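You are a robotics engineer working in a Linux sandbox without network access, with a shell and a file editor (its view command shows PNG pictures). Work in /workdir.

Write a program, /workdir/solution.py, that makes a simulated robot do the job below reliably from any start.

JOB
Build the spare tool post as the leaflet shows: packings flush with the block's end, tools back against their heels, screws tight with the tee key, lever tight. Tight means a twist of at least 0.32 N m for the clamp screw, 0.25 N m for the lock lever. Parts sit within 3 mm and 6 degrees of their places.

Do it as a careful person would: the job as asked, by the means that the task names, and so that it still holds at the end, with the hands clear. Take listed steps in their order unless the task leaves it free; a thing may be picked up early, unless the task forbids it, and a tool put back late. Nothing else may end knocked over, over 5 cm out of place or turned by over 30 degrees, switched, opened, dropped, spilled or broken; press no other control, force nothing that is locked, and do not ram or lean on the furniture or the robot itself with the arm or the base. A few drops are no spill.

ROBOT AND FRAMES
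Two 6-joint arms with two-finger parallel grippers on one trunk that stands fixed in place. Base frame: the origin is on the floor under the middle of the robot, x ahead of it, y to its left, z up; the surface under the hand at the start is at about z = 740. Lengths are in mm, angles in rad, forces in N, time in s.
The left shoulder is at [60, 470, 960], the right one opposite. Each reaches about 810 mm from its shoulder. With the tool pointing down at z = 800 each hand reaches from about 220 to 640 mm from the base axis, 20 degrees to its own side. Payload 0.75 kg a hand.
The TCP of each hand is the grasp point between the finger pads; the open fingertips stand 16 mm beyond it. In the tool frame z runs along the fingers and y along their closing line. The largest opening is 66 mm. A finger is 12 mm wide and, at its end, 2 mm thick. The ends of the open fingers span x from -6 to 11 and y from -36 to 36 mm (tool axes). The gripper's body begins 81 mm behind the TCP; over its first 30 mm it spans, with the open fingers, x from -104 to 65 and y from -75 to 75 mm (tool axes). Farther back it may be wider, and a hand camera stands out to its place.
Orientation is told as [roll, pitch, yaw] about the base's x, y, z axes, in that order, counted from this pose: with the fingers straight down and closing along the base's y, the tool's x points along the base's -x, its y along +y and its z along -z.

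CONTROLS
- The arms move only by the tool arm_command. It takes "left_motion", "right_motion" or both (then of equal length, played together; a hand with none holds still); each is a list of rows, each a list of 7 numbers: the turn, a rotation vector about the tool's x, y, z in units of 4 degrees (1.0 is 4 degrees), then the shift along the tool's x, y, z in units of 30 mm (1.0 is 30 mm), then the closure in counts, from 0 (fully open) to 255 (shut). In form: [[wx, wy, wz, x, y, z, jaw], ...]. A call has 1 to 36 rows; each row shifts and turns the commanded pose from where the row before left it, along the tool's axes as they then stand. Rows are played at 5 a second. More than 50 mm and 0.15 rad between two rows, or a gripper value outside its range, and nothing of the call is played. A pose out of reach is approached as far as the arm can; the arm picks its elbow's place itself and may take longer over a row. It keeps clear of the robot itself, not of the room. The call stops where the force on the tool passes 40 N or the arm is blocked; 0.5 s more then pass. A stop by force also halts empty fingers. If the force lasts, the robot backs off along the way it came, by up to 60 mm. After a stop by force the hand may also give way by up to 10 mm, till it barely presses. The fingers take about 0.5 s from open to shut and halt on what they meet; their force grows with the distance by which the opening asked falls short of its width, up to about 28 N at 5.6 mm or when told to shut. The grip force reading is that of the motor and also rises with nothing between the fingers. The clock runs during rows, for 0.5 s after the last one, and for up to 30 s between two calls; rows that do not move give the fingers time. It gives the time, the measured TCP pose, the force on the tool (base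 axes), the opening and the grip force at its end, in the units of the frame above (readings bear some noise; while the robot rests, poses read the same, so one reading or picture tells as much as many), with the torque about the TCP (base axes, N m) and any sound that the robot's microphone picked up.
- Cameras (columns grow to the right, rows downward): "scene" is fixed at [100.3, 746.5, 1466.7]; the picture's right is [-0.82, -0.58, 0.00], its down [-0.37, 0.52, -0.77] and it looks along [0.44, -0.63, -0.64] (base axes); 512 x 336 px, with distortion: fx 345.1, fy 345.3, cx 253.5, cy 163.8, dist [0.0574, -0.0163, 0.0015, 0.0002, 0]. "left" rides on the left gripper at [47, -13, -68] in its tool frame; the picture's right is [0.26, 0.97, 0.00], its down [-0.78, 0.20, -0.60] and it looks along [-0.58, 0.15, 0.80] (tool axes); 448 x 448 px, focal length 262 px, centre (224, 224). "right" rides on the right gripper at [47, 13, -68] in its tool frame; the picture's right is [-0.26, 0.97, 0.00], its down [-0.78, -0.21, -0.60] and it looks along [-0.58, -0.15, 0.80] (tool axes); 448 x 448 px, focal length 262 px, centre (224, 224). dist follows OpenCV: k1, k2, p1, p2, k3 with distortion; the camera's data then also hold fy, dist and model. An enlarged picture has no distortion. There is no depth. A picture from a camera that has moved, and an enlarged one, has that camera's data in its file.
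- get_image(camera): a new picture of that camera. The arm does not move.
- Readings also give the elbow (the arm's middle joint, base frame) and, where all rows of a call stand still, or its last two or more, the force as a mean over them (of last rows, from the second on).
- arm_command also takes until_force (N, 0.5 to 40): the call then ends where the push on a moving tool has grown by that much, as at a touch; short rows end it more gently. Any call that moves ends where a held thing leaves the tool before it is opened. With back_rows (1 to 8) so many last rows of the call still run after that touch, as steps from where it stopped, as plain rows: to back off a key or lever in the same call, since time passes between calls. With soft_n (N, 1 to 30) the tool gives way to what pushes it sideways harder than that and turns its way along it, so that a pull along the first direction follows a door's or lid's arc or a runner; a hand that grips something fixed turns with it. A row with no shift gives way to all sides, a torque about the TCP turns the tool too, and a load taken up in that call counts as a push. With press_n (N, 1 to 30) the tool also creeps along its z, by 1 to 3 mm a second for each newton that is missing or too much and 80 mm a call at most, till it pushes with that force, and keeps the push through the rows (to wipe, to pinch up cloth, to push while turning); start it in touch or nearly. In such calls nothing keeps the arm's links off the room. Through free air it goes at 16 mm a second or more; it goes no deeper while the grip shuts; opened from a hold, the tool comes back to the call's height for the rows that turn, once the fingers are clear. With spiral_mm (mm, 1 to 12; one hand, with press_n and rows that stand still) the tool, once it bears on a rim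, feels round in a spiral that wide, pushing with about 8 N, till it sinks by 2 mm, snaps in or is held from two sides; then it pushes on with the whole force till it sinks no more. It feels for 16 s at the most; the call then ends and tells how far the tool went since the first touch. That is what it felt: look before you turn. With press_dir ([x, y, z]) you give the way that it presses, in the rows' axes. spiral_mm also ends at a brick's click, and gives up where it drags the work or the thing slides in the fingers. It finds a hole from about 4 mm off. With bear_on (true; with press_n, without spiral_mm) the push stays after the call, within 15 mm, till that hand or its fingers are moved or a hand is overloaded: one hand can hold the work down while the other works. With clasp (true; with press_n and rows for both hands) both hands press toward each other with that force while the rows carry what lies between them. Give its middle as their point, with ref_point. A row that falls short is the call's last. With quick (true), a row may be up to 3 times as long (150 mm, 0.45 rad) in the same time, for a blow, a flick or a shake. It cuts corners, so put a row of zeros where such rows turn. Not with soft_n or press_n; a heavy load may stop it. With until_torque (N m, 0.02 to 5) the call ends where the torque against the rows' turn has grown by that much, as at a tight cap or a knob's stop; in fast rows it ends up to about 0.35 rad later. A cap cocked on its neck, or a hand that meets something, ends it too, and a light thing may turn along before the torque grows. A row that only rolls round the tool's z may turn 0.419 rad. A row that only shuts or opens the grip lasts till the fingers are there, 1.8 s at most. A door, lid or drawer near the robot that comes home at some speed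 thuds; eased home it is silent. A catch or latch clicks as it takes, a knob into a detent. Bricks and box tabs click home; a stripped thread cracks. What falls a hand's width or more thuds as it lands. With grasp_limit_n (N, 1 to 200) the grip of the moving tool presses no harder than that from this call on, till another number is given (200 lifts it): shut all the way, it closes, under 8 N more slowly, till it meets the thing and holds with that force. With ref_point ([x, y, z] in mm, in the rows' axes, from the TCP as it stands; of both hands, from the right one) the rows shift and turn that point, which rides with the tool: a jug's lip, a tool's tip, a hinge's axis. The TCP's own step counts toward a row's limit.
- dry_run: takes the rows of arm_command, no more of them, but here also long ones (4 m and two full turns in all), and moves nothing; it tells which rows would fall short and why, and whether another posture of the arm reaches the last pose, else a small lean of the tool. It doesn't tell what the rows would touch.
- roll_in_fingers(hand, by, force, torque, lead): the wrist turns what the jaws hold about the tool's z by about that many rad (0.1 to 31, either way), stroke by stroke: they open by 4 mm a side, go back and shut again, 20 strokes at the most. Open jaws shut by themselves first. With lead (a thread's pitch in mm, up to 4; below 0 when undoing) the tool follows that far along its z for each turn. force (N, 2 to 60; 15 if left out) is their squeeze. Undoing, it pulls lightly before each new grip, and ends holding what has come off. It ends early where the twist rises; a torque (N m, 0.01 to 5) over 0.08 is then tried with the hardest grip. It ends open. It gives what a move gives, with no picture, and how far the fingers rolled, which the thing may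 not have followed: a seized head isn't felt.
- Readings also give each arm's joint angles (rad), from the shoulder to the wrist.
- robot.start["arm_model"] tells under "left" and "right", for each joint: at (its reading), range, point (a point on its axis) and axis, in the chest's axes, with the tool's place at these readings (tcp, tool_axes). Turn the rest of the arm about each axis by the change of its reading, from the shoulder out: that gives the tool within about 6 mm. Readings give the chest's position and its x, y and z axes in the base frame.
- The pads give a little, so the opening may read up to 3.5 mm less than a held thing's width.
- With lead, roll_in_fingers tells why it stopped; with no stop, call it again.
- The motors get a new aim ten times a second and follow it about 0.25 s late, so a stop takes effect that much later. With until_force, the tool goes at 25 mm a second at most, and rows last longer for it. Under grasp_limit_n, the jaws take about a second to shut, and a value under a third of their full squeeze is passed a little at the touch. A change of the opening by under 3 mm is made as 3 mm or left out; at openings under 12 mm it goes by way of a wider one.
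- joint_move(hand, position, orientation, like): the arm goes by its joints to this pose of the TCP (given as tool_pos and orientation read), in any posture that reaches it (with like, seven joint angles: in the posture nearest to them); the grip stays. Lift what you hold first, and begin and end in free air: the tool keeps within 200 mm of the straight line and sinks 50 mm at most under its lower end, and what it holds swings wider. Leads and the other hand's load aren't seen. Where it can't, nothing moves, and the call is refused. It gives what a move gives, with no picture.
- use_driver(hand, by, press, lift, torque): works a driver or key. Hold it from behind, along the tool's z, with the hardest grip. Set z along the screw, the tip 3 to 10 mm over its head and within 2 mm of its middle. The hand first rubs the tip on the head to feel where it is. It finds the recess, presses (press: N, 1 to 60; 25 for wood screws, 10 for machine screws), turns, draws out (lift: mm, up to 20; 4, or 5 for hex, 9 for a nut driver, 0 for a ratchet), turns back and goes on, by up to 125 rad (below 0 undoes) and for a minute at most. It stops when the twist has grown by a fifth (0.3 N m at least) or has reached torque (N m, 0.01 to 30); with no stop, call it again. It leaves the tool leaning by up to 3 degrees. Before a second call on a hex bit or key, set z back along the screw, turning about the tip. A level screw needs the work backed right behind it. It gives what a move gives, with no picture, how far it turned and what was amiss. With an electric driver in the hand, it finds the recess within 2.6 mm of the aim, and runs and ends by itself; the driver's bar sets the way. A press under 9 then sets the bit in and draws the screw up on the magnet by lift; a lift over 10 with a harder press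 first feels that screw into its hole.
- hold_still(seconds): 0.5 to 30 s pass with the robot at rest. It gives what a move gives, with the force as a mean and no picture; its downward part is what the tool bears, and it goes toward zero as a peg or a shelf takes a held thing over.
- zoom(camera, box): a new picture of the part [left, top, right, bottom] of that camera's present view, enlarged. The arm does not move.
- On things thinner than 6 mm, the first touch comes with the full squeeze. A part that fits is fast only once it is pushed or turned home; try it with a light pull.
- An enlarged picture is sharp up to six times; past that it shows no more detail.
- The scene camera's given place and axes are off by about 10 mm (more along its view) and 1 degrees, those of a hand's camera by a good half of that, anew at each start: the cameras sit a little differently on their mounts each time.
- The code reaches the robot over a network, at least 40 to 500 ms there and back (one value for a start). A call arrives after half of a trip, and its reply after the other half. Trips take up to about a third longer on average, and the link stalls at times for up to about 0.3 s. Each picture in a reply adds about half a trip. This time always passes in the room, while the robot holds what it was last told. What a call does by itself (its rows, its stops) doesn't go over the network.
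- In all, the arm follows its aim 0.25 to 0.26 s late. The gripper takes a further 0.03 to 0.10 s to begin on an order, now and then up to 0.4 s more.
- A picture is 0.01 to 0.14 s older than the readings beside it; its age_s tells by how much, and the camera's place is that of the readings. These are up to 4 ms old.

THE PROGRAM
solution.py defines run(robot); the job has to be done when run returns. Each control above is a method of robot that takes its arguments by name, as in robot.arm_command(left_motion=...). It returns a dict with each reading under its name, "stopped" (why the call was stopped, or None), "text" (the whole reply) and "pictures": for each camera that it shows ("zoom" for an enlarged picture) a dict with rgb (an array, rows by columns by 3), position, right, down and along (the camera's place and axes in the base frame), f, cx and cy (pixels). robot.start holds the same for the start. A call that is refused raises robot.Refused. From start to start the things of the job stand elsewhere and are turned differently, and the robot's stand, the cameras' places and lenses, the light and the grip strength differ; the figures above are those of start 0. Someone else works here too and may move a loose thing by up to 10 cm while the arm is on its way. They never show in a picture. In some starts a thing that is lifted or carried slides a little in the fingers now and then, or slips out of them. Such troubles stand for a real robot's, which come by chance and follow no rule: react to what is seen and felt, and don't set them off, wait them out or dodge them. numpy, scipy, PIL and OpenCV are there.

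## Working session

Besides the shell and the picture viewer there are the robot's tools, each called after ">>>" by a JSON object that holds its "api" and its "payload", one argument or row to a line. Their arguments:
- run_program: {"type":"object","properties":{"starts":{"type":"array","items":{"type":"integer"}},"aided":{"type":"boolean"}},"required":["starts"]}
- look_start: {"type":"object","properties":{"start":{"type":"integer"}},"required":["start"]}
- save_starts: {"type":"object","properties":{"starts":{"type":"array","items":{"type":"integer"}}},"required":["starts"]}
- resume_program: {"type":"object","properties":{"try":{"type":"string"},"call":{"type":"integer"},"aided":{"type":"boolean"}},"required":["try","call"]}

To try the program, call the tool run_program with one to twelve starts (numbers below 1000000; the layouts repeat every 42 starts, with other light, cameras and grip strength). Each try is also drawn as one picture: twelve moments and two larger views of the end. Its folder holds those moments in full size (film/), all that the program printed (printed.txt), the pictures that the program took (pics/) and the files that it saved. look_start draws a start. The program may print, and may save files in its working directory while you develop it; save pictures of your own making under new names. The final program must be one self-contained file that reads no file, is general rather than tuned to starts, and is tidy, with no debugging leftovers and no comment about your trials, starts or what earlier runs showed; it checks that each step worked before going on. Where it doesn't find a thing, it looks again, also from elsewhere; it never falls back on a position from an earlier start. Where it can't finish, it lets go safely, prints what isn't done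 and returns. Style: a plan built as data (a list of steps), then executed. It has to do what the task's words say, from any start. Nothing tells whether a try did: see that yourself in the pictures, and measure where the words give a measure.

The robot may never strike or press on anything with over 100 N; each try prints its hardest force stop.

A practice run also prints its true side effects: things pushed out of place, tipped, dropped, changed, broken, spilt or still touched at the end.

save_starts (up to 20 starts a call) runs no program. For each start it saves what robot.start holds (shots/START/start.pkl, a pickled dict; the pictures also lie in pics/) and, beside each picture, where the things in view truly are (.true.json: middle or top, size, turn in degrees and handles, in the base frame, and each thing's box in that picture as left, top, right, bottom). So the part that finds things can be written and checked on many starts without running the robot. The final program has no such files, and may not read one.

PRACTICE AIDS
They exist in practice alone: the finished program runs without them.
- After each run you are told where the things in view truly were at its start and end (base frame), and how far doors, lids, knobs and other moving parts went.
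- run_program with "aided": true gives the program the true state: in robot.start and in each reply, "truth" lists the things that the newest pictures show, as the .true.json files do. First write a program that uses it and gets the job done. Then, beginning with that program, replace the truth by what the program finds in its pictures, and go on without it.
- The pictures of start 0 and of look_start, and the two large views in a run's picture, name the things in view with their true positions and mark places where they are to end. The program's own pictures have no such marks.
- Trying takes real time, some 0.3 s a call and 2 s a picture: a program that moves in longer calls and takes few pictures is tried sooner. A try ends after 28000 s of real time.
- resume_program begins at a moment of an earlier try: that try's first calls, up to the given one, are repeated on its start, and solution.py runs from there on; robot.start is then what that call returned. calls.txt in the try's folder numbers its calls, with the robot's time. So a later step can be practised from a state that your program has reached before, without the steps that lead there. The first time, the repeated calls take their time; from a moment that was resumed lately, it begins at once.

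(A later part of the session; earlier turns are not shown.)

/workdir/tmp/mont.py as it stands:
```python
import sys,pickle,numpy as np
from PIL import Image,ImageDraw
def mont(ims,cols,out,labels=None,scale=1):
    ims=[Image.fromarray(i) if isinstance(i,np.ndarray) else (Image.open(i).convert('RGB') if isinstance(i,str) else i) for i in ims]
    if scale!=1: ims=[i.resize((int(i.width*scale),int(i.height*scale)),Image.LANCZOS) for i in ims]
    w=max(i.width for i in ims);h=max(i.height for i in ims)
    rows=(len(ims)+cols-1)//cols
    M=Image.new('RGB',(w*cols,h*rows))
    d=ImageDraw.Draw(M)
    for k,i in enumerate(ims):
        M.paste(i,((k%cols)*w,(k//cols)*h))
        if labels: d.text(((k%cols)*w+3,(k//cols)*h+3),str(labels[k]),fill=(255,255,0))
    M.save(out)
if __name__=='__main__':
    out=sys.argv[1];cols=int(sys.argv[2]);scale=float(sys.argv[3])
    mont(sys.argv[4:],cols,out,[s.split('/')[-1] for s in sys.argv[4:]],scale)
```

View /workdir/tmp/m1.png

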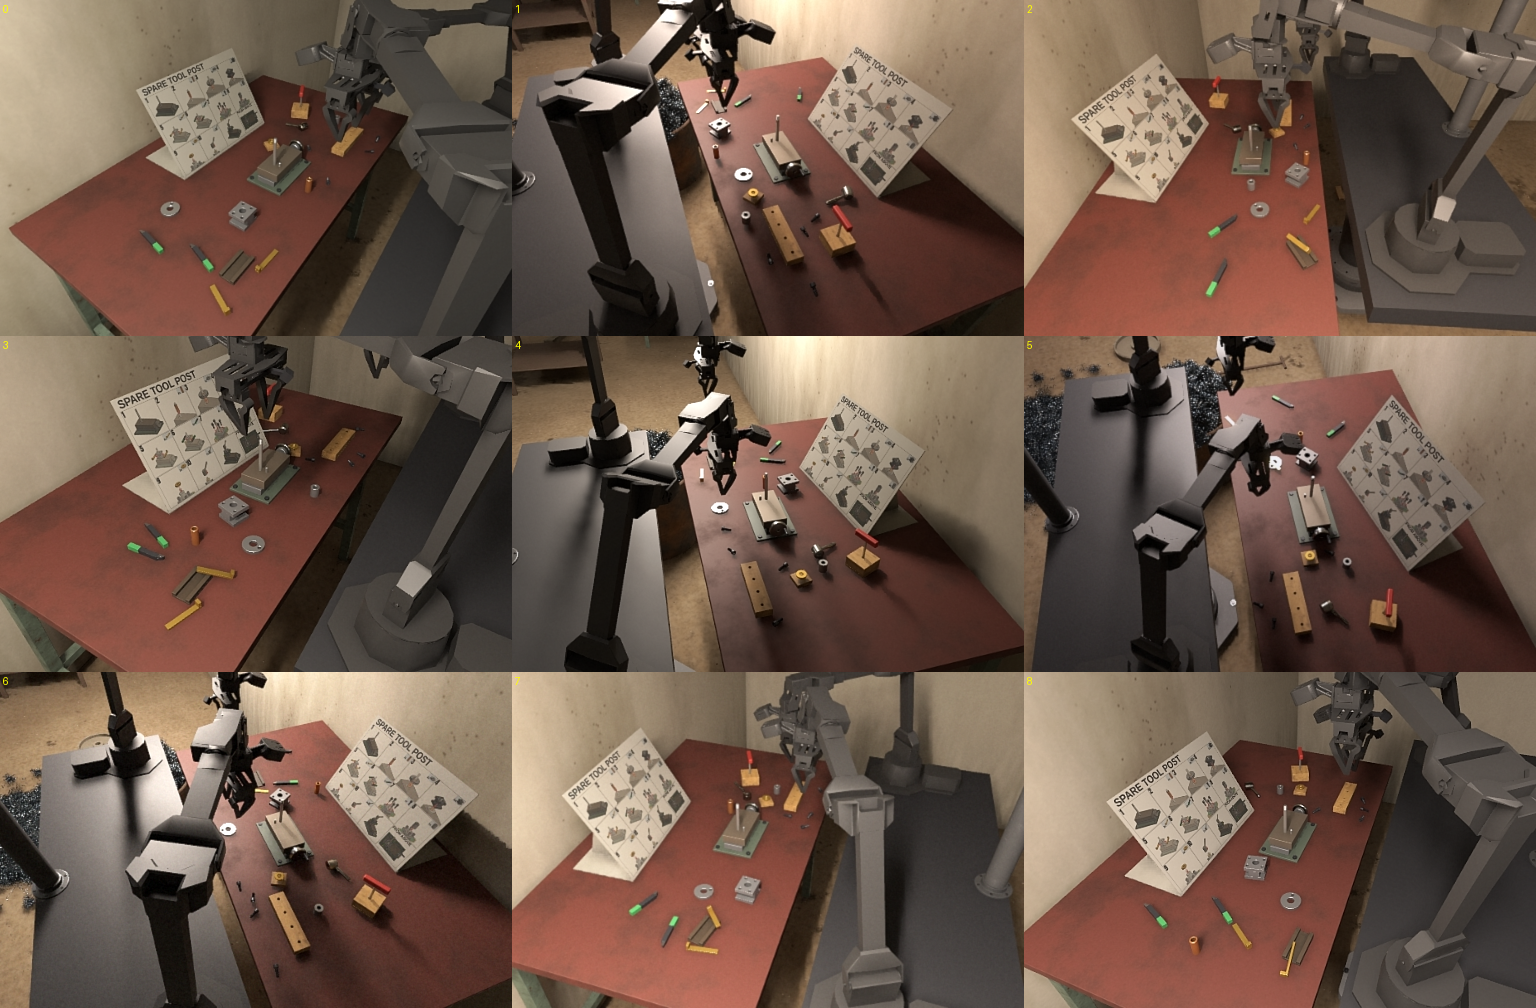

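View /workdir/tmp/m2.png

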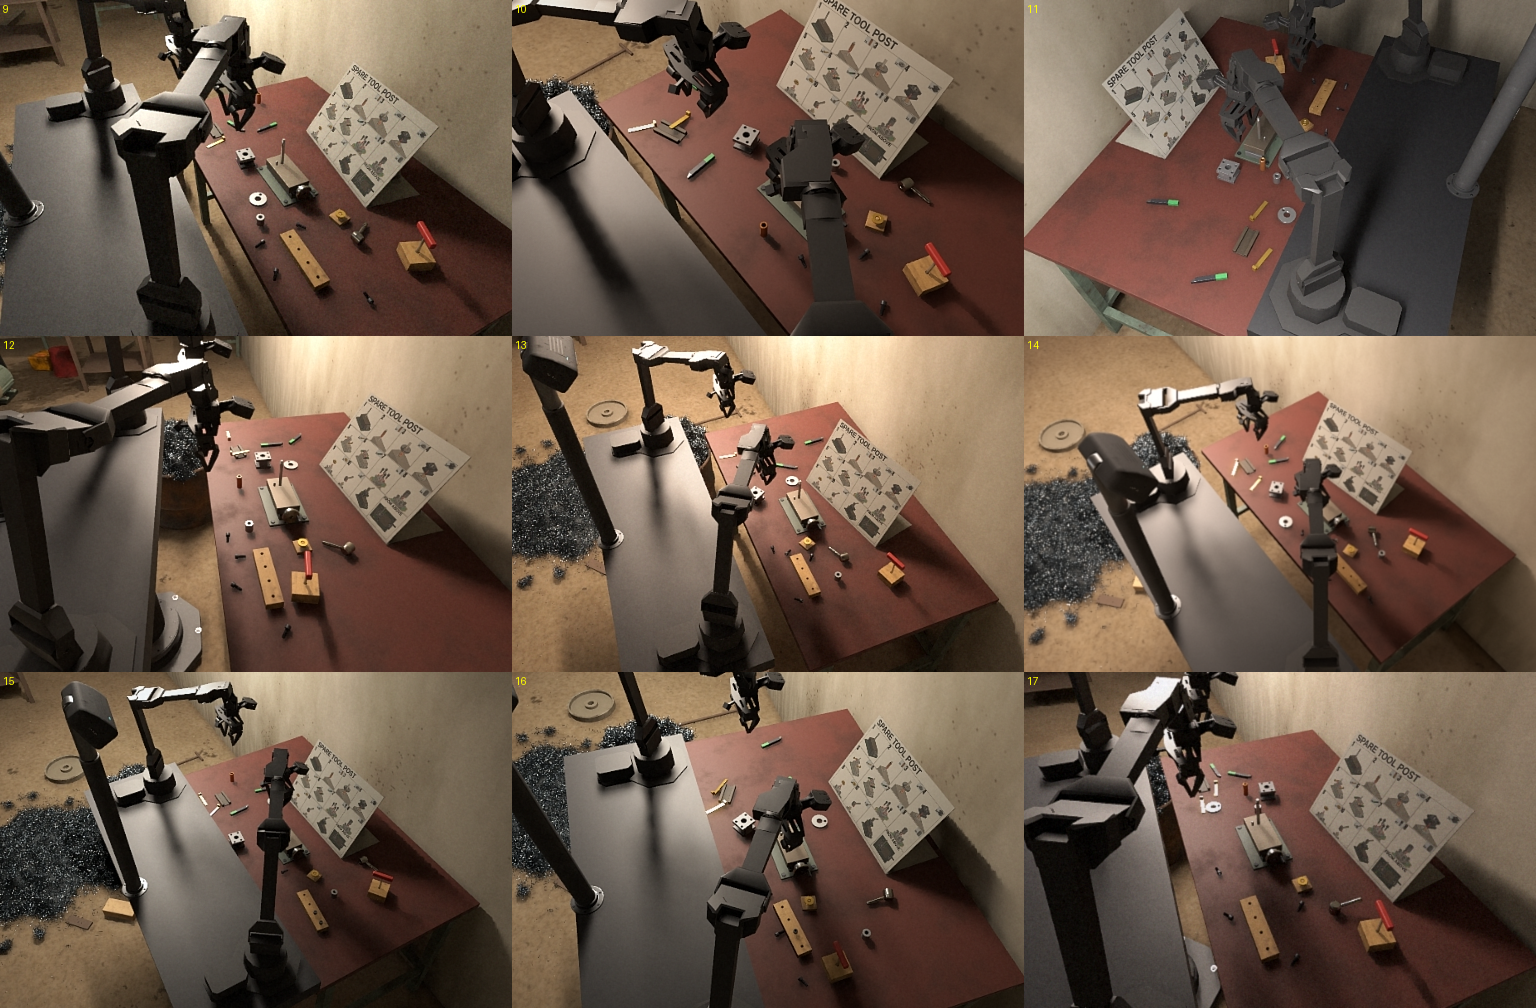

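```bash
cd /workdir; python3 - <<'EOF'
import json,glob,collections
D=collections.defaultdict(list)
for s in range(20):
    seen={}
    for c in ['scene','left','right']:
        for t in json.load(open(f'shots/{s}/pics/000_{c}.true.json'))['things']:
            seen[(t['name'],tuple(t['centre']))]=t
    for t in seen.values(): D[t['name']].append((s,t))
for n,l in D.items():
    print(n,l[0][1]['size'],set(k for _,t in l for k in t))
    print('  '+'; '.join(f"{s}:{[int(v) for v in t['centre']]} y{int(t['yaw'])} t{t['tilt']}".replace(', ',',') for s,t in l))
EOF
```

```text
bronze pivot sleeve [18.0, 18.0, 48.0] {'centre', 'tilt', 'name', 'foot_top_z', 'yaw', 'size', 'box'}
  0:[442,23,764] y88 t0; 1:[318,27,764] y170 t0; 2:[280,77,764] y-25 t0; 3:[526,402,764] y-176 t0; 4:[542,260,764] y172 t0; 5:[536,247,764] y-28 t0; 6:[667,163,764] y2 t0; 7:[593,-220,764] y-105 t0; 8:[515,498,764] y-117 t0; 9:[650,379,764] y-158 t0; 10:[333,-15,764] y-115 t0; 11:[366,102,764] y80 t0; 12:[438,110,764] y110 t0; 13:[464,414,764] y102 t0; 14:[512,459,764] y-79 t0; 15:[395,456,764] y118 t0; 16:[480,186,764] y-124 t0; 17:[487,250,764] y-4 t0; 18:[369,-152,764] y75 t0; 19:[490,33,764] y-35 t0
seating ring [54.0, 54.0, 8.0] {'centre', 'tilt', 'name', 'foot_top_z', 'yaw', 'size', 'box'}
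  0:[723,318,744] y32 t0; 1:[374,-84,744] y79 t0; 2:[418,291,744] y42 t0; 3:[406,340,744] y-102 t0; 4:[372,184,744] y14 t0; 5:[429,171,744] y-32 t0; 6:[301,100,744] y-91 t0; 7:[526,167,744] y-57 t0; 8:[365,283,744] y5 t0; 9:[390,-138,744] y130 t0; 10:[590,133,744] y29 t0; 11:[229,233,744] y55 t0; 12:[648,205,744] y-173 t0; 13:[542,119,744] y-109 t0; 14:[355,96,744] y-41 t0; 15:[493,237,744] y176 t0; 16:[546,130,744] y70 t0; 17:[358,216,744] y88 t0; 18:[355,144,744] y-58 t0; 19:[641,341,744] y70 t0
slotted tool block [56.0, 52.0, 42.0] {'centre', 'tilt', 'name', 'foot_top_z', 'yaw', 'size', 'box'}
  0:[529,233,761] y90 t0; 1:[363,148,761] y24 t0; 2:[311,159,761] y-125 t0; 3:[500,279,761] y165 t0; 4:[615,236,761] y-170 t0; 5:[538,152,761] y-47 t0; 6:[515,159,761] y30 t0; 7:[407,139,761] y87 t0; 8:[493,220,761] y13 t0; 9:[429,38,761] y84 t0; 10:[469,221,761] y24 t0; 11:[453,166,761] y-178 t0; 12:[545,233,761] y-3 t0; 13:[363,78,761] y32 t0; 14:[415,242,761] y41 t0; 15:[235,90,761] y-97 t0; 16:[294,182,761] y-154 t0; 17:[555,214,761] y81 t0; 18:[455,129,761] y70 t0; 19:[411,17,761] y37 t0
heeled packing [12.0, 78.0, 17.0] {'centre', 'tilt', 'name', 'foot_top_z', 'yaw', 'size', 'box'}
  0:[431,447,748] y-113 t0; 0:[402,303,748] y177 t0; 1:[421,425,748] y73 t0; 1:[339,325,748] y136 t0; 2:[313,408,758] y-132 t27; 2:[270,300,748] y148 t0; 3:[424,574,748] y-17 t0; 3:[427,461,761] y-58 t19; 4:[460,421,748] y159 t0; 4:[344,391,748] y-9 t0; 5:[316,380,748] y26 t0; 5:[425,167,756] y-152 t0; 6:[276,394,748] y156 t0; 6:[467,248,748] y-118 t0; 7:[452,349,748] y98 t0; 7:[461,255,759] y42 t19; 8:[311,443,751] y87 t91; 8:[436,424,748] y-125 t0; 9:[338,298,748] y-58 t0; 9:[377,185,748] y103 t0; 10:[281,448,748] y68 t0; 10:[371,395,758] y107 t14; 11:[236,391,748] y167 t0; 11:[310,252,748] y169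 t0; 12:[444,473,748] y-1 t0; 12:[469,307,762] y-80 t0; 13:[334,364,748] y83 t0; 13:[333,198,748] y-44 t0; 14:[343,460,756] y130 t13; 14:[369,334,748] y112 t0; 15:[220,399,748] y179 t0; 15:[232,307,748] y119 t0; 16:[258,378,758] y-59 t26; 16:[223,292,751] y106 t5; 17:[391,313,748] y165 t0; 17:[325,239,748] y173 t0; 18:[340,341,748] y-46 t0; 18:[463,317,756] y-71 t14; 19:[367,348,748] y-37 t0; 19:[292,178,752] y-82 t16
green lathe tool [12.0, 96.0, 12.0] {'centre', 'tilt', 'name', 'foot_top_z', 'yaw', 'size'}
  0:[679,426,746] y-100 t0; 0:[540,388,746] y-107 t0; 1:[731,282,746] y-29 t0; 1:[503,311,746] y-60 t0; 2:[499,500,746] y163 t0; 2:[510,351,746] y136 t0; 3:[601,488,746] y94 t0; 3:[622,432,746] y-110 t0; 4:[644,507,746] y136 t0; 4:[612,414,746] y-115 t0; 5:[515,449,746] y-137 t0; 5:[677,281,746] y-56 t0; 6:[646,445,746] y-119 t0; 6:[579,251,746] y72 t0; 7:[658,256,746] y159 t0; 7:[552,327,746] y4 t0; 8:[665,449,746] y-114 t0; 8:[519,373,746] y-125 t0; 9:[486,248,746] y-162 t0; 9:[591,192,746] y97 t0; 10:[478,519,746] y7 t0; 10:[327,238,746] y98 t0; 11:[343,497,746] y-58 t0; 11:[587,338,746] y-72 t0; 12:[723,391,746] y-48 t0; 12:[613,361,746] y-92 t0; 13:[738,319,746] y-88 t0; 13:[555,206,746] y-124 t0; 14:[595,473,746] y113 t0; 14:[530,382,746] y-114 t0; 15:[499,325,746] y-101 t0; 15:[335,257,746] y-85 t0; 16:[513,551,746] y-75 t0; 16:[476,329,746] y114 t0; 17:[418,427,746] y-174 t0; 17:[499,366,746] y-128 t0; 18:[562,402,746] y167 t0; 18:[561,235,746] y155 t0; 19:[583,215,746] y30 t0; 19:[493,217,746] y31 t0
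tall post collar [24.0, 24.0, 28.0] {'centre', 'tilt', 'name', 'foot_top_z', 'yaw', 'size', 'box'}
  0:[542,-382,754] y34 t0; 1:[328,-252,754] y21 t0; 2:[451,201,754] y-41 t0; 3:[363,90,754] y147 t0; 4:[594,-153,754] y171 t0; 5:[566,-243,754] y-49 t0; 6:[440,-280,754] y96 t0; 7:[476,-392,754] y105 t0; 8:[585,-188,754] y145 t0; 9:[356,-222,754] y-6 t0; 10:[595,13,754] y-141 t0; 11:[306,128,754] y-59 t0; 12:[435,-99,754] y117 t0; 13:[505,-378,754] y125 t0; 14:[557,-247,754] y-94 t0; 15:[436,-316,754] y35 t0; 16:[519,-298,754] y-149 t0; 17:[495,140,754] y-141 t0; 18:[340,-305,754] y170 t0; 19:[495,-390,754] y96 t0
brass thrust washer [28.0, 28.0, 5.0] {'centre', 'tilt', 'name', 'foot_top_z', 'yaw', 'size', 'box'}
  0:[659,-107,762] y-126 t0; 1:[373,-180,762] y-55 t0; 2:[383,-95,762] y-57 t0; 3:[508,-73,762] y-66 t0; 4:[525,-175,762] y-79 t0; 5:[466,-204,762] y-90 t0; 6:[382,-145,762] y-118 t0; 7:[493,-314,762] y-60 t0; 8:[517,-221,762] y-81 t0; 9:[571,-307,762] y-81 t0; 10:[559,-164,762] y-61 t0; 11:[311,-124,762] y-116 t0; 12:[569,-197,762] y-87 t0; 13:[466,-206,762] y-69 t0; 14:[476,-163,762] y-72 t0; 15:[422,-207,762] y-70 t0; 16:[401,-153,762] y-103 t0; 17:[506,-199,762] y-90 t0; 18:[474,-255,762] y-54 t0; 19:[582,-248,762] y-78 t0
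clamp screw [13.0, 13.0, 30.0] {'centre', 'tilt', 'name', 'foot_top_z', 'yaw', 'size', 'box'}
  0:[412,-49,745] y-64 t81; 0:[546,-171,745] y-115 t81; 0:[367,-268,745] y87 t81; 0:[370,-354,745] y96 t81; 1:[504,-311,745] y-159 t81; 1:[460,-343,745] y-81 t81; 1:[345,-383,745] y144 t81; 1:[412,-492,745] y-95 t81; 2:[312,-7,745] y110 t81; 2:[433,-240,745] y-59 t81; 2:[288,-202,745] y133 t81; 2:[269,-139,745] y43 t81; 3:[443,-57,745] y9 t81; 3:[322,-161,745] y-92 t81; 3:[332,-103,745] y-50 t81; 3:[376,-313,745] y-149 t81; 4:[372,76,745] y-21 t81; 4:[367,-20,745] y176 t81; 4:[491,-120,745] y-154 t81; 4:[428,-292,745] y30 t81; 5:[347,-240,745] y-112 t81; 5:[527,-194,745] y-159 t81; 5:[296,-315,745] y-156 t81; 5:[329,-375,745] y-166 t81; 6:[289,-174,745] y126 t81; 6:[264,-127,745] y-158 t81; 6:[273,-224,745] y-154 t81; 6:[271,-387,745] y-103 t81; 7:[326,-281,745] y135 t81; 7:[327,-215,745] y168 t81; 7:[399,-257,745] y-71 t81; 7:[327,-457,745] y-63 t81; 8:[424,-122,745] y58 t81; 8:[270,-137,745] y-157 t81; 8:[287,-239,745] y-177 t81; 8:[271,-187,745] y176 t81; 9:[455,-285,745] y-50 t81; 9:[321,-289,745] y-169 t81; 9:[315,-388,745] y-129 t81; 9:[483,-531,745] y83 t81; 10:[356,-126,745] y-107 t81; 10:[393,-179,745] y176 t81; 10:[475,-201,745] y-119 t81; 10:[416,-309,745] y-149 t81; 11:[233,-125,745] y-77 t81; 11:[222,-249,745] y-170 t81; 11:[363,-353,745] y-124 t81; 11:[242,-368,745] y96 t81; 12:[367,-125,745] y-100 t81; 12:[393,-199,745] y-3 t81; 12:[369,-293,745] y-103 t81; 12:[460,-427,745] y-130 t81; 13:[336,-186,745] y-96 t81; 13:[385,-215,745] y92 t81; 13:[454,-268,745] y-130 t81; 13:[341,-409,745] y137 t81; 14:[379,15,745] y47 t81; 14:[457,-85,745] y-169 t81; 14:[325,-207,745] y-87 t81; 14:[399,-360,745] y-112 t81; 15:[335,-131,745] y6 t81; 15:[227,-202,745] y-132 t81; 16:[296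,-79,745] y108 t81; 16:[288,-217,745] y74 t81; 16:[327,-236,761] y-84 t0; 16:[304,-369,745] y-123 t81; 17:[301,-65,745] y99 t81; 17:[472,-262,745] y-138 t81; 17:[289,-218,745] y-177 t81; 17:[401,-387,745] y-147 t81; 18:[368,-105,745] y-169 t81; 18:[372,-232,745] y-168 t81; 18:[495,-393,745] y50 t81; 18:[548,-345,745] y-142 t81; 19:[307,-348,745] y-131 t81; 19:[537,-365,745] y152 t81; 19:[417,-255,745] y-112 t81; 19:[399,-513,745] y-92 t81
lock lever [30.0, 83.0, 44.0] {'centre', 'tilt', 'name', 'foot_top_z', 'yaw', 'size', 'box'}
  0:[650,-264,751] y-16 t90; 1:[601,-270,751] y164 t90; 2:[555,-114,751] y-61 t90; 3:[616,-155,751] y10 t90; 4:[626,-86,751] y2 t90; 5:[493,-381,751] y-70 t90; 6:[559,-183,751] y-90 t90; 7:[590,-333,762] y-118 t0; 8:[681,-151,751] y127 t90; 9:[591,-379,751] y9 t90; 10:[693,-170,751] y-102 t90; 11:[536,-223,751] y-161 t90; 12:[667,-215,751] y121 t90; 13:[554,-288,751] y92 t90; 14:[591,-166,751] y-137 t90; 15:[633,-264,751] y-92 t90; 16:[611,-201,751] y163 t90; 17:[578,-308,762] y-103 t0; 18:[653,-281,751] y-55 t90; 19:[618,-374,751] y66 t90
screw block [170.0, 44.0, 22.0] {'centre', 'tilt', 'name', 'foot_top_z', 'yaw', 'size', 'box'}
  0:[450,-280,751] y-90 t0; 2:[350,-230,751] y-90 t0; 3:[400,-180,751] y-90 t0; 4:[400,-180,751] y-90 t0; 5:[400,-330,751] y-90 t0; 7:[400,-380,751] y-90 t0; 8:[350,-230,751] y-90 t0; 9:[400,-380,751] y-90 t0; 10:[350,-280,751] y-90 t0; 11:[300,-280,751] y-90 t0; 12:[450,-280,751] y-90 t0; 13:[400,-330,751] y-90 t0; 14:[400,-230,751] y-90 t0; 15:[326,-337,751] y-97 t0; 16:[325,-214,751] y-84 t0; 17:[350,-280,751] y-90 t0; 18:[400,-330,751] y-90 t0; 19:[400,-380,751] y-90 t0
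washer peg [44.0, 44.0, 24.0] {'centre', 'tilt', 'name', 'foot_top_z', 'yaw', 'size', 'box'}
  0:[659,-107,752] y-126 t0; 1:[373,-180,752] y-55 t0; 2:[383,-95,752] y-57 t0; 4:[525,-175,752] y-79 t0; 5:[466,-204,752] y-90 t0; 6:[382,-145,752] y-118 t0; 7:[493,-314,752] y-60 t0; 8:[517,-221,752] y-81 t0; 11:[311,-124,752] y-116 t0; 13:[466,-206,752] y-69 t0; 14:[476,-163,752] y-72 t0; 15:[422,-207,752] y-70 t0; 16:[401,-153,752] y-103 t0; 19:[582,-248,752] y-78 t0
packing rest [84.0, 44.0, 14.0] {'centre', 'tilt', 'name', 'foot_top_z', 'yaw', 'size'}
  1:[400,310,747] y-90 t0; 3:[454,506,747] y-89 t0; 6:[484,311,747] y-93 t0; 9:[400,260,747] y-90 t0; 15:[300,360,747] y-90 t0; 17:[350,360,747] y-90 t0; 18:[415,323,747] y-111 t0
red tee key [72.0, 14.0, 106.0] {'centre', 'tilt', 'name', 'foot_top_z', 'yaw', 'size', 'box'}
  10:[537,-321,799] y-109 t0; 12:[532,-332,799] y-105 t0
tool post leaflet [420.0, 193.0, 265.0] {'centre', 'tilt', 'name', 'foot_top_z', 'yaw', 'size', 'box'}
  15:[656,27,873] y-89 t0
```

```bash
cd /workdir; cat > solution.py <<'EOF'
import numpy as np
from scipy.spatial.transform import Rotation as Rot
def run(robot):
    r=robot.joint_move(hand='left',position=[400,400,1050],orientation=[0,0,0])
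    print(r['text'])
    r=robot.joint_move(hand='right',position=[600,-40,1060],orientation=[0,-0.25,0.15])
    print(r['text'])
    r=robot.get_image(camera='right')
    print(r['text'])
    print(r.keys())
    for t in r['truth']: print(t)
    r=robot.arm_command(right_motion=[[0,0,0,0,0,-0.2,0]])
    print(r['text'], r['pictures'].keys())
    r=robot.dry_run(right_motion=[[0,0,0,0,0,-30,0]])
    print(r)
EOF
```

```text
(no output)
```

>>> {"api": "run_program", "payload": {
  "starts": [0],
  "aided": true
}}

```text
start 0: the program crashed; ended at 2 s after 2 calls; force stops 0; side effects: none; picture: runs/003_start0/film.png
truly, at the start (base frame, mm): bronze pivot sleeve middle [442.0, 23.0, 764.0], turned 88.0 degrees; seating ring middle [723.0, 318.0, 744.0], turned 32.0 degrees; slotted tool block middle [529.0, 233.0, 761.0], turned 90.0 degrees; heeled packing middle [431.0, 447.0, 748.0], turned -113.0 degrees; green lathe tool middle [679.0, 426.0, 746.0], turned -100.0 degrees; heeled packing middle [402.0, 303.0, 748.0], turned 177.0 degrees; green lathe tool middle [540.0, 388.0, 746.0], turned -107.0 degrees; tall post collar middle [542.0, -382.0, 754.0], turned 34.0 degrees; brass thrust washer middle [659.0, -107.0, 762.0], turned -126.0 degrees; clamp screw middle [412.0, -49.0, 745.0], turned -64.0 degrees; clamp screw middle [546.0, -171.0, 745.0], turned -115.0 degrees; clamp screw middle [367.0, -268.0, 745.0], turned 87.0 degrees; clamp screw middle [370.0, -354.0, 745.0], turned 96.0 degrees; lock lever middle [650.0, -264.0, 751.0], turned -16.0 degrees; screw block middle [450.0, -280.0, 751.0], turned -90.0 degrees; washer peg middle [659.0, -107.0, 752.0], turned -126.0 degrees
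truly, at the end (base frame, mm): bronze pivot sleeve middle [442.0, 23.0, 764.0], turned 88.0 degrees; seating ring middle [723.0, 318.0, 744.0], turned 32.0 degrees; slotted tool block middle [529.0, 233.0, 761.0], turned 90.0 degrees; heeled packing middle [431.0, 447.0, 748.0], turned -113.0 degrees; green lathe tool middle [679.0, 426.0, 746.0], turned -100.0 degrees; heeled packing middle [402.0, 303.0, 748.0], turned 177.0 degrees; green lathe tool middle [540.0, 388.0, 746.0], turned -107.0 degrees; brass thrust washer middle [659.0, -107.0, 762.0], turned -126.0 degrees; clamp screw middle [412.0, -49.0, 745.0], turned -64.0 degrees; clamp screw middle [546.0, -171.0, 745.0], turned -115.0 degrees; clamp screw middle [367.0, -268.0, 745.0], turned 87.0 degrees; clamp screw middle [370.0, -354.0, 745.0], turned 96.0 degrees; lock lever middle [650.0, -264.0, 751.0], turned -16.0 degrees; packing rest middle [450.0, 360.0, 747.0], turned -90.0 degrees; screw block middle [450.0, -280.0, 751.0], turned -90.0 degrees; washer peg middle [659.0, -107.0, 752.0], turned -126.0 degrees
clock: 1.7
left_tool_pos: [402.2, 398.2, 1038.6]
left_orientation: [0.007, 0.037, -0.004]
left_contact_force: [9.4, -2.2, 2.6]
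left_ft_torque: [-0.04, 0.16, 0.03]
left_opening: 65.9
left_grasp_force: 0.0
left_joint angles: [0.206, -0.003, 0.0, 1.649, 0.0, 1.536, 0.202]
left_elbow: [116.8, 458.0, 1259.9]
right_tool_pos: [342.8, -86.6, 1018.5]
right_orientation: [-0.009, 0.005, 0.001]
right_contact_force: [4.0, 5.4, 3.8]
right_ft_torque: [-0.09, 0.09, 0.02]
right_opening: 65.9
right_grasp_force: 0.1
right_joint angles: [0.935, 0.429, 0.0, 1.108, 0.0, 1.616, 0.934]
right_elbow: [166.1, -326.0, 1208.0]
chest position: [-0.0, -0.1, 960.1]
chest axes: [[1.0, 0.0, 0.0], [0.0, 1.0, 0.0], [0.0, 0.0, 1.0]]
Traceback (most recent call last):
  File "solution.py", line 6, in run
    r=robot.joint_move(hand='right',position=[600,-40,1060],orientation=[0,-0.25,0.15])
Refused: it found no way there; nothing moved
```

```bash
cd /workdir; cat > solution.py <<'EOF'
import numpy as np
from scipy.spatial.transform import Rotation as Rot
def run(robot):
    r=robot.joint_move(hand='left',position=[400,400,1050],orientation=[0,0,0])
    r=robot.joint_move(hand='right',position=[400,-100,950],orientation=[0,0,0.5])
    r=robot.get_image(camera='right')
    print(r['text'])
    r=robot.joint_move(hand='right',position=[400,-100,900],orientation=[0,-0.3,0.7])
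    r=robot.get_image(camera='right')
    r=robot.joint_move(hand='right',position=[650,-60,1000],orientation=[0,-0.65,0.3])
    print(r['text'])
    r=robot.get_image(camera='right')
    for t in r['truth']: print(t)
    r=robot.arm_command(right_motion=[[0,0,0,0,0,-0.2,0]])
    print(r['text'], r['pictures'].keys())
    r=robot.dry_run(right_motion=[[0,0,0,0,0,10,0]])
    print(r['text'], r.keys())
EOF
```

```text
(no output)
```

>>> {"api": "run_program", "payload": {
  "starts": [0],
  "aided": true
}}

```text
start 0: the program crashed; ended at 6 s after 6 calls; force stops 0; side effects: none; picture: runs/004_start0/film.png
truly, at the start (base frame, mm): bronze pivot sleeve middle [442.0, 23.0, 764.0], turned 88.0 degrees; seating ring middle [723.0, 318.0, 744.0], turned 32.0 degrees; slotted tool block middle [529.0, 233.0, 761.0], turned 90.0 degrees; heeled packing middle [431.0, 447.0, 748.0], turned -113.0 degrees; green lathe tool middle [679.0, 426.0, 746.0], turned -100.0 degrees; heeled packing middle [402.0, 303.0, 748.0], turned 177.0 degrees; green lathe tool middle [540.0, 388.0, 746.0], turned -107.0 degrees; tall post collar middle [542.0, -382.0, 754.0], turned 34.0 degrees; brass thrust washer middle [659.0, -107.0, 762.0], turned -126.0 degrees; clamp screw middle [412.0, -49.0, 745.0], turned -64.0 degrees; clamp screw middle [546.0, -171.0, 745.0], turned -115.0 degrees; clamp screw middle [367.0, -268.0, 745.0], turned 87.0 degrees; clamp screw middle [370.0, -354.0, 745.0], turned 96.0 degrees; lock lever middle [650.0, -264.0, 751.0], turned -16.0 degrees; screw block middle [450.0, -280.0, 751.0], turned -90.0 degrees; washer peg middle [659.0, -107.0, 752.0], turned -126.0 degrees
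truly, at the end (base frame, mm): bronze pivot sleeve middle [442.0, 23.0, 764.0], turned 88.0 degrees; seating ring middle [723.0, 318.0, 744.0], turned 32.0 degrees; slotted tool block middle [529.0, 233.0, 761.0], turned 90.0 degrees; heeled packing middle [431.0, 447.0, 748.0], turned -113.0 degrees; green lathe tool middle [679.0, 426.0, 746.0], turned -100.0 degrees; heeled packing middle [402.0, 303.0, 748.0], turned 177.0 degrees; green lathe tool middle [540.0, 388.0, 746.0], turned -107.0 degrees; brass thrust washer middle [659.0, -107.0, 762.0], turned -126.0 degrees; clamp screw middle [412.0, -49.0, 745.0], turned -64.0 degrees; clamp screw middle [546.0, -171.0, 745.0], turned -115.0 degrees; screw block middle [450.0, -280.0, 751.0], turned -90.0 degrees; washer peg middle [659.0, -107.0, 752.0], turned -126.0 degrees; packing rest middle [450.0, 360.0, 747.0], turned -90.0 degrees
taken
Traceback (most recent call last):
  File "solution.py", line 10, in run
    r=robot.joint_move(hand='right',position=[650,-60,1000],orientation=[0,-0.65,0.3])
Refused: it found no way there; nothing moved
```

```bash
cd /workdir; python3 tmp/mont.py tmp/m.png 2 1.5 runs/004_start0/pics/00[1-9]*.png; ls runs/004_start0/pics; cat runs/004_start0/pics/00[1-9]*.json
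```

```text
000_left.json
000_left.png
000_right.json
000_right.png
000_scene.json
000_scene.png
003_right.json
003_right.png
006_right.json
006_right.png
{"position": [352.0, -109.9, 1015.9], "right": [-0.2388, 0.971, -0.0033], "down": [0.7824, 0.1945, 0.5916], "along": [0.5751, 0.1388, -0.8062], "f": 262.3, "cx": 224.0, "cy": 224.0, "age_s": 0.024}{"position": [341.5, -132.7, 931.4], "right": [-0.4296, 0.9011, 0.0583], "down": [0.5894, 0.231, 0.7742], "along": [0.6841, 0.367, -0.6302], "f": 262.3, "cx": 224.0, "cy": 224.0, "age_s": 0.035}
```

View /workdir/tmp/m.png

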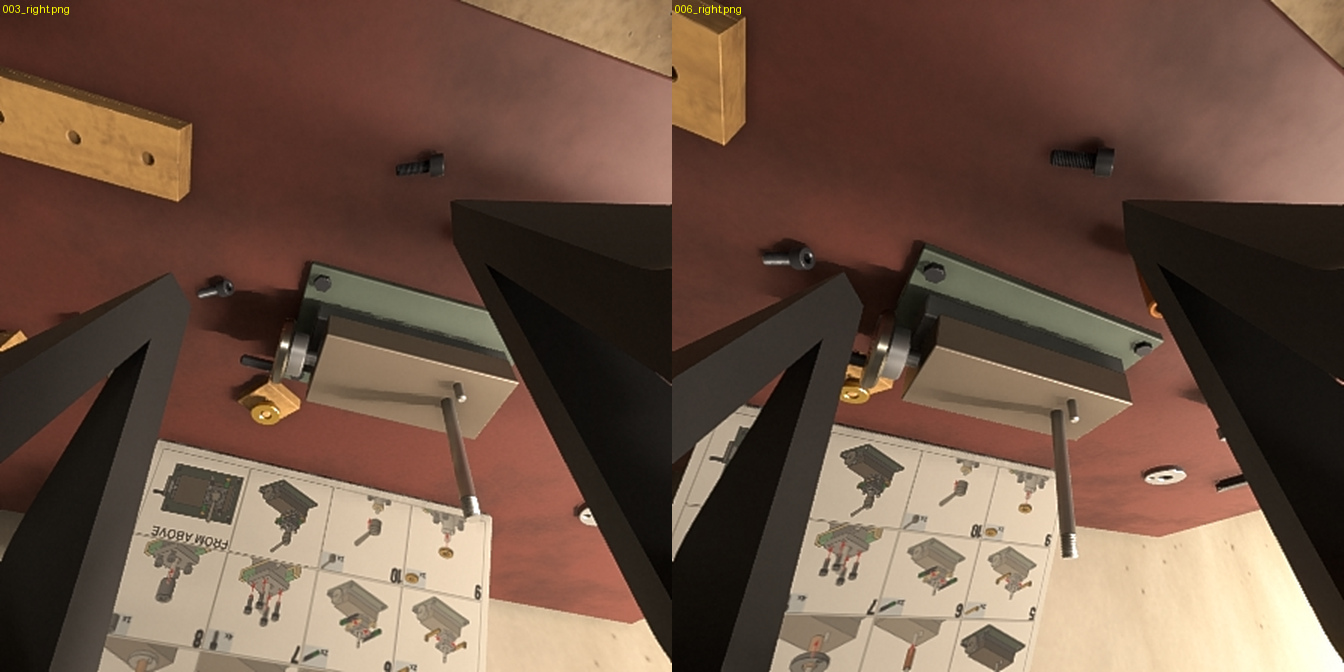

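```bash
cd /workdir; cat > tmp/geo.py <<'EOF'
import json,numpy as np
def cam(p):
    c=json.load(open(p));return {k:np.array(v) if isinstance(v,list) else v for k,v in c.items()}
def ray(c,u,v):
    d=np.array(c['along'])+np.array(c['right'])*(u-c['cx'])/c['f']+np.array(c['down'])*(v-c['cy'])/c['f']
    return np.array(c['position']),d/np.linalg.norm(d)
def hit(c,u,v,z):
    o,d=ray(c,u,v);return o+d*(z-o[2])/d[2]
def proj(c,p):
    d=np.asarray(p,float)-c['position'];z=d@c['along']
    return np.stack([c['cx']+c['f']*(d@c['right'])/z,c['cy']+c['f']*(d@c['down'])/z],-1)
def tri(rs):
    A=np.zeros((3,3));b=np.zeros(3)
    for o,d in rs:
        M=np.eye(3)-np.outer(d,d);A+=M;b+=M@o
    return np.linalg.solve(A,b)
EOF
python3 - <<'EOF'
import sys;sys.path.insert(0,'tmp')
from geo import *
a=cam('runs/004_start0/pics/003_right.json');b=cam('runs/004_start0/pics/006_right.json')
s=1/1.5
for n,p,q in [('top',(473,514),(1070-672,555)),('foot',(448,400),(1058-672,412)),('pin',(462,399),(1074-672,420)),('screw',(425,167),(1088-672,160)),('washer',(264,413),(855-672,394))]:
    print(n,tri([ray(a,p[0]*s,p[1]*s),ray(b,q[0]*s,q[1]*s)]).round())
print(hit(a,264*s,413*s,765),hit(b,(855-672)*s,394*s,765), 'true 659 -107')
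print(hit(a,425*s,167*s,745),hit(b,(1088-672)*s,160*s,745), 'true 412 -49')
for z in (780,790,800): print(hit(a,448*s,400*s,z))
EOF
```

```text
top [557.  20. 887.]
foot [553.  24. 794.]
pin [537.  25. 808.]
screw [403. -42. 742.]
washer [ 641. -113.  758.]
[ 632.7619836  -110.20010906  765.        ] [ 631.23066387 -117.05776261  765.        ] true 659 -107
[399.23647127 -39.71501502 745.        ] [405.86344423 -46.34881429 745.        ] true 412 -49
[562.50951395  38.37602694 780.        ]
[553.58583808  32.09048108 790.        ]
[544.6621622   25.80493521 800.        ]
```

```bash
cd /workdir; cat > tmp/kin.py <<'EOF'
import numpy as np
from scipy.spatial.transform import Rotation as Rot
R0=np.diag([-1.,1,-1])
def rpy2R(o): return Rot.from_euler('xyz',o).as_matrix()@R0
def R2rpy(R): return Rot.from_matrix(R@R0).as_euler('xyz')
def rv(v): return Rot.from_rotvec(v).as_matrix()
def fk(m,q):
    R=np.eye(3);t=np.zeros(3)
    for a,p,ax,qq in zip(m['at'],m['point'],m['axis'],q):
        ax=np.array(ax);p=np.array(p)
        if np.linalg.norm(ax)<.5: continue
        Rj=rv(ax/np.linalg.norm(ax)*(qq-a))
        t=t+R@(p-Rj@p);R=R@Rj
    return R@np.array(m['tcp'])+t+[0,0,960],R@np.array(m['tool_axes']).T
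EOF
python3 - <<'EOF'
import sys,pickle;sys.path.insert(0,'tmp')
from kin import *
np.set_printoptions(precision=3,suppress=True)
d=pickle.load(open('shots/0/start.pkl','rb'))
for h in ('left','right'):
    m=d['arm_model'][h]
    print(h)
    print(*fk(m,np.zeros(7)),sep='\n')
    for j in (0,1,3,4,5,6):
        q=np.zeros(7);q[j]=0.01
        p,R=fk(m,q);p0,Rr=fk(m,np.zeros(7))
        print(j,Rot.from_matrix(R@Rr.T).as_rotvec()*100,(p-p0)*100)
    print(fk(m,d[h+'_joint angles']),rpy2R(d[h+'_orientation']))
print(fk(d['arm_model']['left'],[0.206, -0.003, 0.0, 1.649, 0.0, 1.536, 0.202]))
for s in range(20):
    d=pickle.load(open(f'shots/{s}/start.pkl','rb'))
    print(s,d['arm_model']['left']['point'][1],d['arm_model']['right']['point'][1],d['chest position'])
EOF
```

```text
left
[ 119.327  470.015 1759.892]
[[ 1.     0.001 -0.001]
 [-0.001  1.    -0.   ]
 [ 0.001  0.     1.   ]]
0 [ 0.  0. -1.] [ -0.282 -59.327  -0.   ]
1 [0. 1. 0.] [799.582  -0.056 -63.326]
3 [0. 1. 0.] [499.865  -0.035  -2.343]
4 [ 0. -0. -1.] [ 0.005  0.107 -0.   ]
5 [ 0.  1. -0.] [199.807  -0.003  -0.897]
6 [ 0.  0. -1.] [0.06  0.089 0.   ]
(array([ 299.264,  189.9  , 1108.737]), array([[-1.   ,  0.001, -0.005],
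       [ 0.001,  1.   ,  0.007],
       [ 0.005,  0.007, -1.   ]])) [[-1.     0.    -0.005]
 [ 0.     1.     0.007]
 [ 0.005  0.007 -1.   ]]
right
[ 119.515 -469.96  1759.732]
[[ 1.    -0.001 -0.001]
 [ 0.001  1.     0.   ]
 [ 0.001 -0.     1.   ]]
0 [-0. -0.  1.] [-0.338 59.514  0.   ]
1 [0. 1. 0.] [799.421  -0.052 -63.512]
3 [ 0.  1. -0.] [499.69   -0.033  -2.45 ]
4 [-0. -0.  1.] [-0.037 -0.093 -0.   ]
5 [0. 1. 0.] [199.715  -0.003  -0.921]
6 [0. 0. 1.] [-0.006 -0.098  0.   ]
(array([ 342.664,  -87.096, 1018.778]), array([[-1.   , -0.   , -0.008],
       [-0.   ,  1.   , -0.012],
       [ 0.008, -0.012, -1.   ]])) [[-1.    -0.002 -0.007]
 [-0.002  1.    -0.01 ]
 [ 0.007 -0.01  -1.   ]]
(array([ 402.426,  398.467, 1038.057]), array([[-0.999,  0.004, -0.039],
       [ 0.003,  1.   ,  0.008],
       [ 0.039,  0.008, -0.999]]))
0 [60.0, 470.0, 0.0] [60.0, -470.0, 0.0] [-0.0, -0.1, 960.1]
1 [60.0, 470.0, 0.0] [60.0, -470.0, 0.0] [-0.1, -0.2, 960.1]
2 [60.0, 470.0, 0.0] [60.0, -470.0, 0.0] [0.0, 0.0, 960.0]
3 [60.0, 470.0, 0.0] [60.0, -470.0, 0.0] [0.0, 0.1, 960.2]
4 [60.0, 470.0, 0.0] [60.0, -470.0, 0.0] [-0.0, -0.1, 960.0]
5 [60.0, 470.0, 0.0] [60.0, -470.0, 0.0] [0.2, -0.2, 960.0]
6 [60.0, 470.0, 0.0] [60.0, -470.0, 0.0] [-0.1, 0.0, 959.9]
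7 [60.0, 470.0, 0.0] [60.0, -470.0, 0.0] [-0.1, -0.1, 959.8]
8 [60.0, 470.0, 0.0] [60.0, -470.0, 0.0] [-0.0, 0.1, 959.8]
9 [60.0, 470.0, 0.0] [60.0, -470.0, 0.0] [0.0, -0.0, 959.8]
10 [60.0, 470.0, 0.0] [60.0, -470.0, 0.0] [-0.0, -0.2, 960.0]
11 [60.0, 470.0, 0.0] [60.0, -470.0, 0.0] [0.1, 0.0, 960.2]
12 [60.0, 470.0, 0.0] [60.0, -470.0, 0.0] [0.0, 0.1, 959.9]
13 [60.0, 470.0, 0.0] [60.0, -470.0, 0.0] [-0.0, -0.1, 960.1]
14 [60.0, 470.0, 0.0] [60.0, -470.0, 0.0] [-0.0, 0.1, 960.0]
15 [60.0, 470.0, 0.0] [60.0, -470.0, 0.0] [0.0, -0.1, 959.9]
16 [60.0, 470.0, 0.0] [60.0, -470.0, 0.0] [-0.0, 0.2, 959.9]
17 [60.0, 470.0, 0.0] [60.0, -470.0, 0.0] [0.1, 0.1, 960.0]
18 [60.0, 470.0, 0.0] [60.0, -470.0, 0.0] [0.0, -0.0, 960.1]
19 [60.0, 470.0, 0.0] [60.0, -470.0, 0.0] [0.1, -0.0, 960.1]
```

```bash
cd /workdir; cat > solution.py <<'EOF'
import numpy as np
def run(robot):
    r=robot.joint_move(hand='left',position=[400,400,1050],orientation=[0,0,0])
    r=robot.joint_move(hand='right',position=[560,-60,1080],orientation=[0,-0.9,0.15])
    r=robot.get_image(camera='right')
    for y in range(0,3):
        for x in range(4):
            robot.zoom(camera='right',box=[60+x*80,y*80,60+x*80+110,y*80+110])
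EOF
```

```text
(no output)
```

>>> {"api": "run_program", "payload": {
  "starts": [0]
}}

```text
start 0: the program ran to its end; ended at 10 s after 15 calls; force stops 0; side effects: none; picture: runs/005_start0/film.png
truly, at the start (base frame, mm): bronze pivot sleeve middle [442.0, 23.0, 764.0], turned 88.0 degrees; seating ring middle [723.0, 318.0, 744.0], turned 32.0 degrees; slotted tool block middle [529.0, 233.0, 761.0], turned 90.0 degrees; heeled packing middle [431.0, 447.0, 748.0], turned -113.0 degrees; green lathe tool middle [679.0, 426.0, 746.0], turned -100.0 degrees; heeled packing middle [402.0, 303.0, 748.0], turned 177.0 degrees; green lathe tool middle [540.0, 388.0, 746.0], turned -107.0 degrees; tall post collar middle [542.0, -382.0, 754.0], turned 34.0 degrees; brass thrust washer middle [659.0, -107.0, 762.0], turned -126.0 degrees; clamp screw middle [412.0, -49.0, 745.0], turned -64.0 degrees; clamp screw middle [546.0, -171.0, 745.0], turned -115.0 degrees; clamp screw middle [367.0, -268.0, 745.0], turned 87.0 degrees; clamp screw middle [370.0, -354.0, 745.0], turned 96.0 degrees; lock lever middle [650.0, -264.0, 751.0], turned -16.0 degrees; screw block middle [450.0, -280.0, 751.0], turned -90.0 degrees; washer peg middle [659.0, -107.0, 752.0], turned -126.0 degrees
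truly, at the end (base frame, mm): bronze pivot sleeve middle [442.0, 23.0, 764.0], turned 88.0 degrees; seating ring middle [723.0, 318.0, 744.0], turned 32.0 degrees; slotted tool block middle [529.0, 233.0, 761.0], turned 90.0 degrees; heeled packing middle [431.0, 447.0, 748.0], turned -113.0 degrees; green lathe tool middle [679.0, 426.0, 746.0], turned -100.0 degrees; heeled packing middle [402.0, 303.0, 748.0], turned 177.0 degrees; green lathe tool middle [540.0, 388.0, 746.0], turned -107.0 degrees; clamp screw middle [412.0, -49.0, 745.0], turned -64.0 degrees; packing rest middle [450.0, 360.0, 747.0], turned -90.0 degrees; washer peg middle [659.0, -107.0, 752.0], turned -126.0 degrees; tool post leaflet middle [870.0, -11.0, 873.0], turned -92.0 degrees; screw block middle [450.0, -280.0, 751.0], turned -90.0 degrees
```

```bash
cd /workdir; ls runs/005_start0/pics; python3 tmp/mont.py tmp/m.png 4 0.8 runs/005_start0/pics/00[1-9]*.png runs/005_start0/pics/01*.png
```

```text
000_left.json
000_left.png
000_right.json
000_right.png
000_scene.json
000_scene.png
003_right.json
003_right.png
004_zoom.json
004_zoom.png
005_zoom.json
005_zoom.png
006_zoom.json
006_zoom.png
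008_zoom.json
008_zoom.png
009_zoom.json
009_zoom.png
010_zoom.json
010_zoom.png
011_zoom.json
011_zoom.png
012_zoom.json
012_zoom.png
013_zoom.json
013_zoom.png
014_zoom.json
014_zoom.png
015_zoom.json
015_zoom.png
016_zoom.json
016_zoom.png
```

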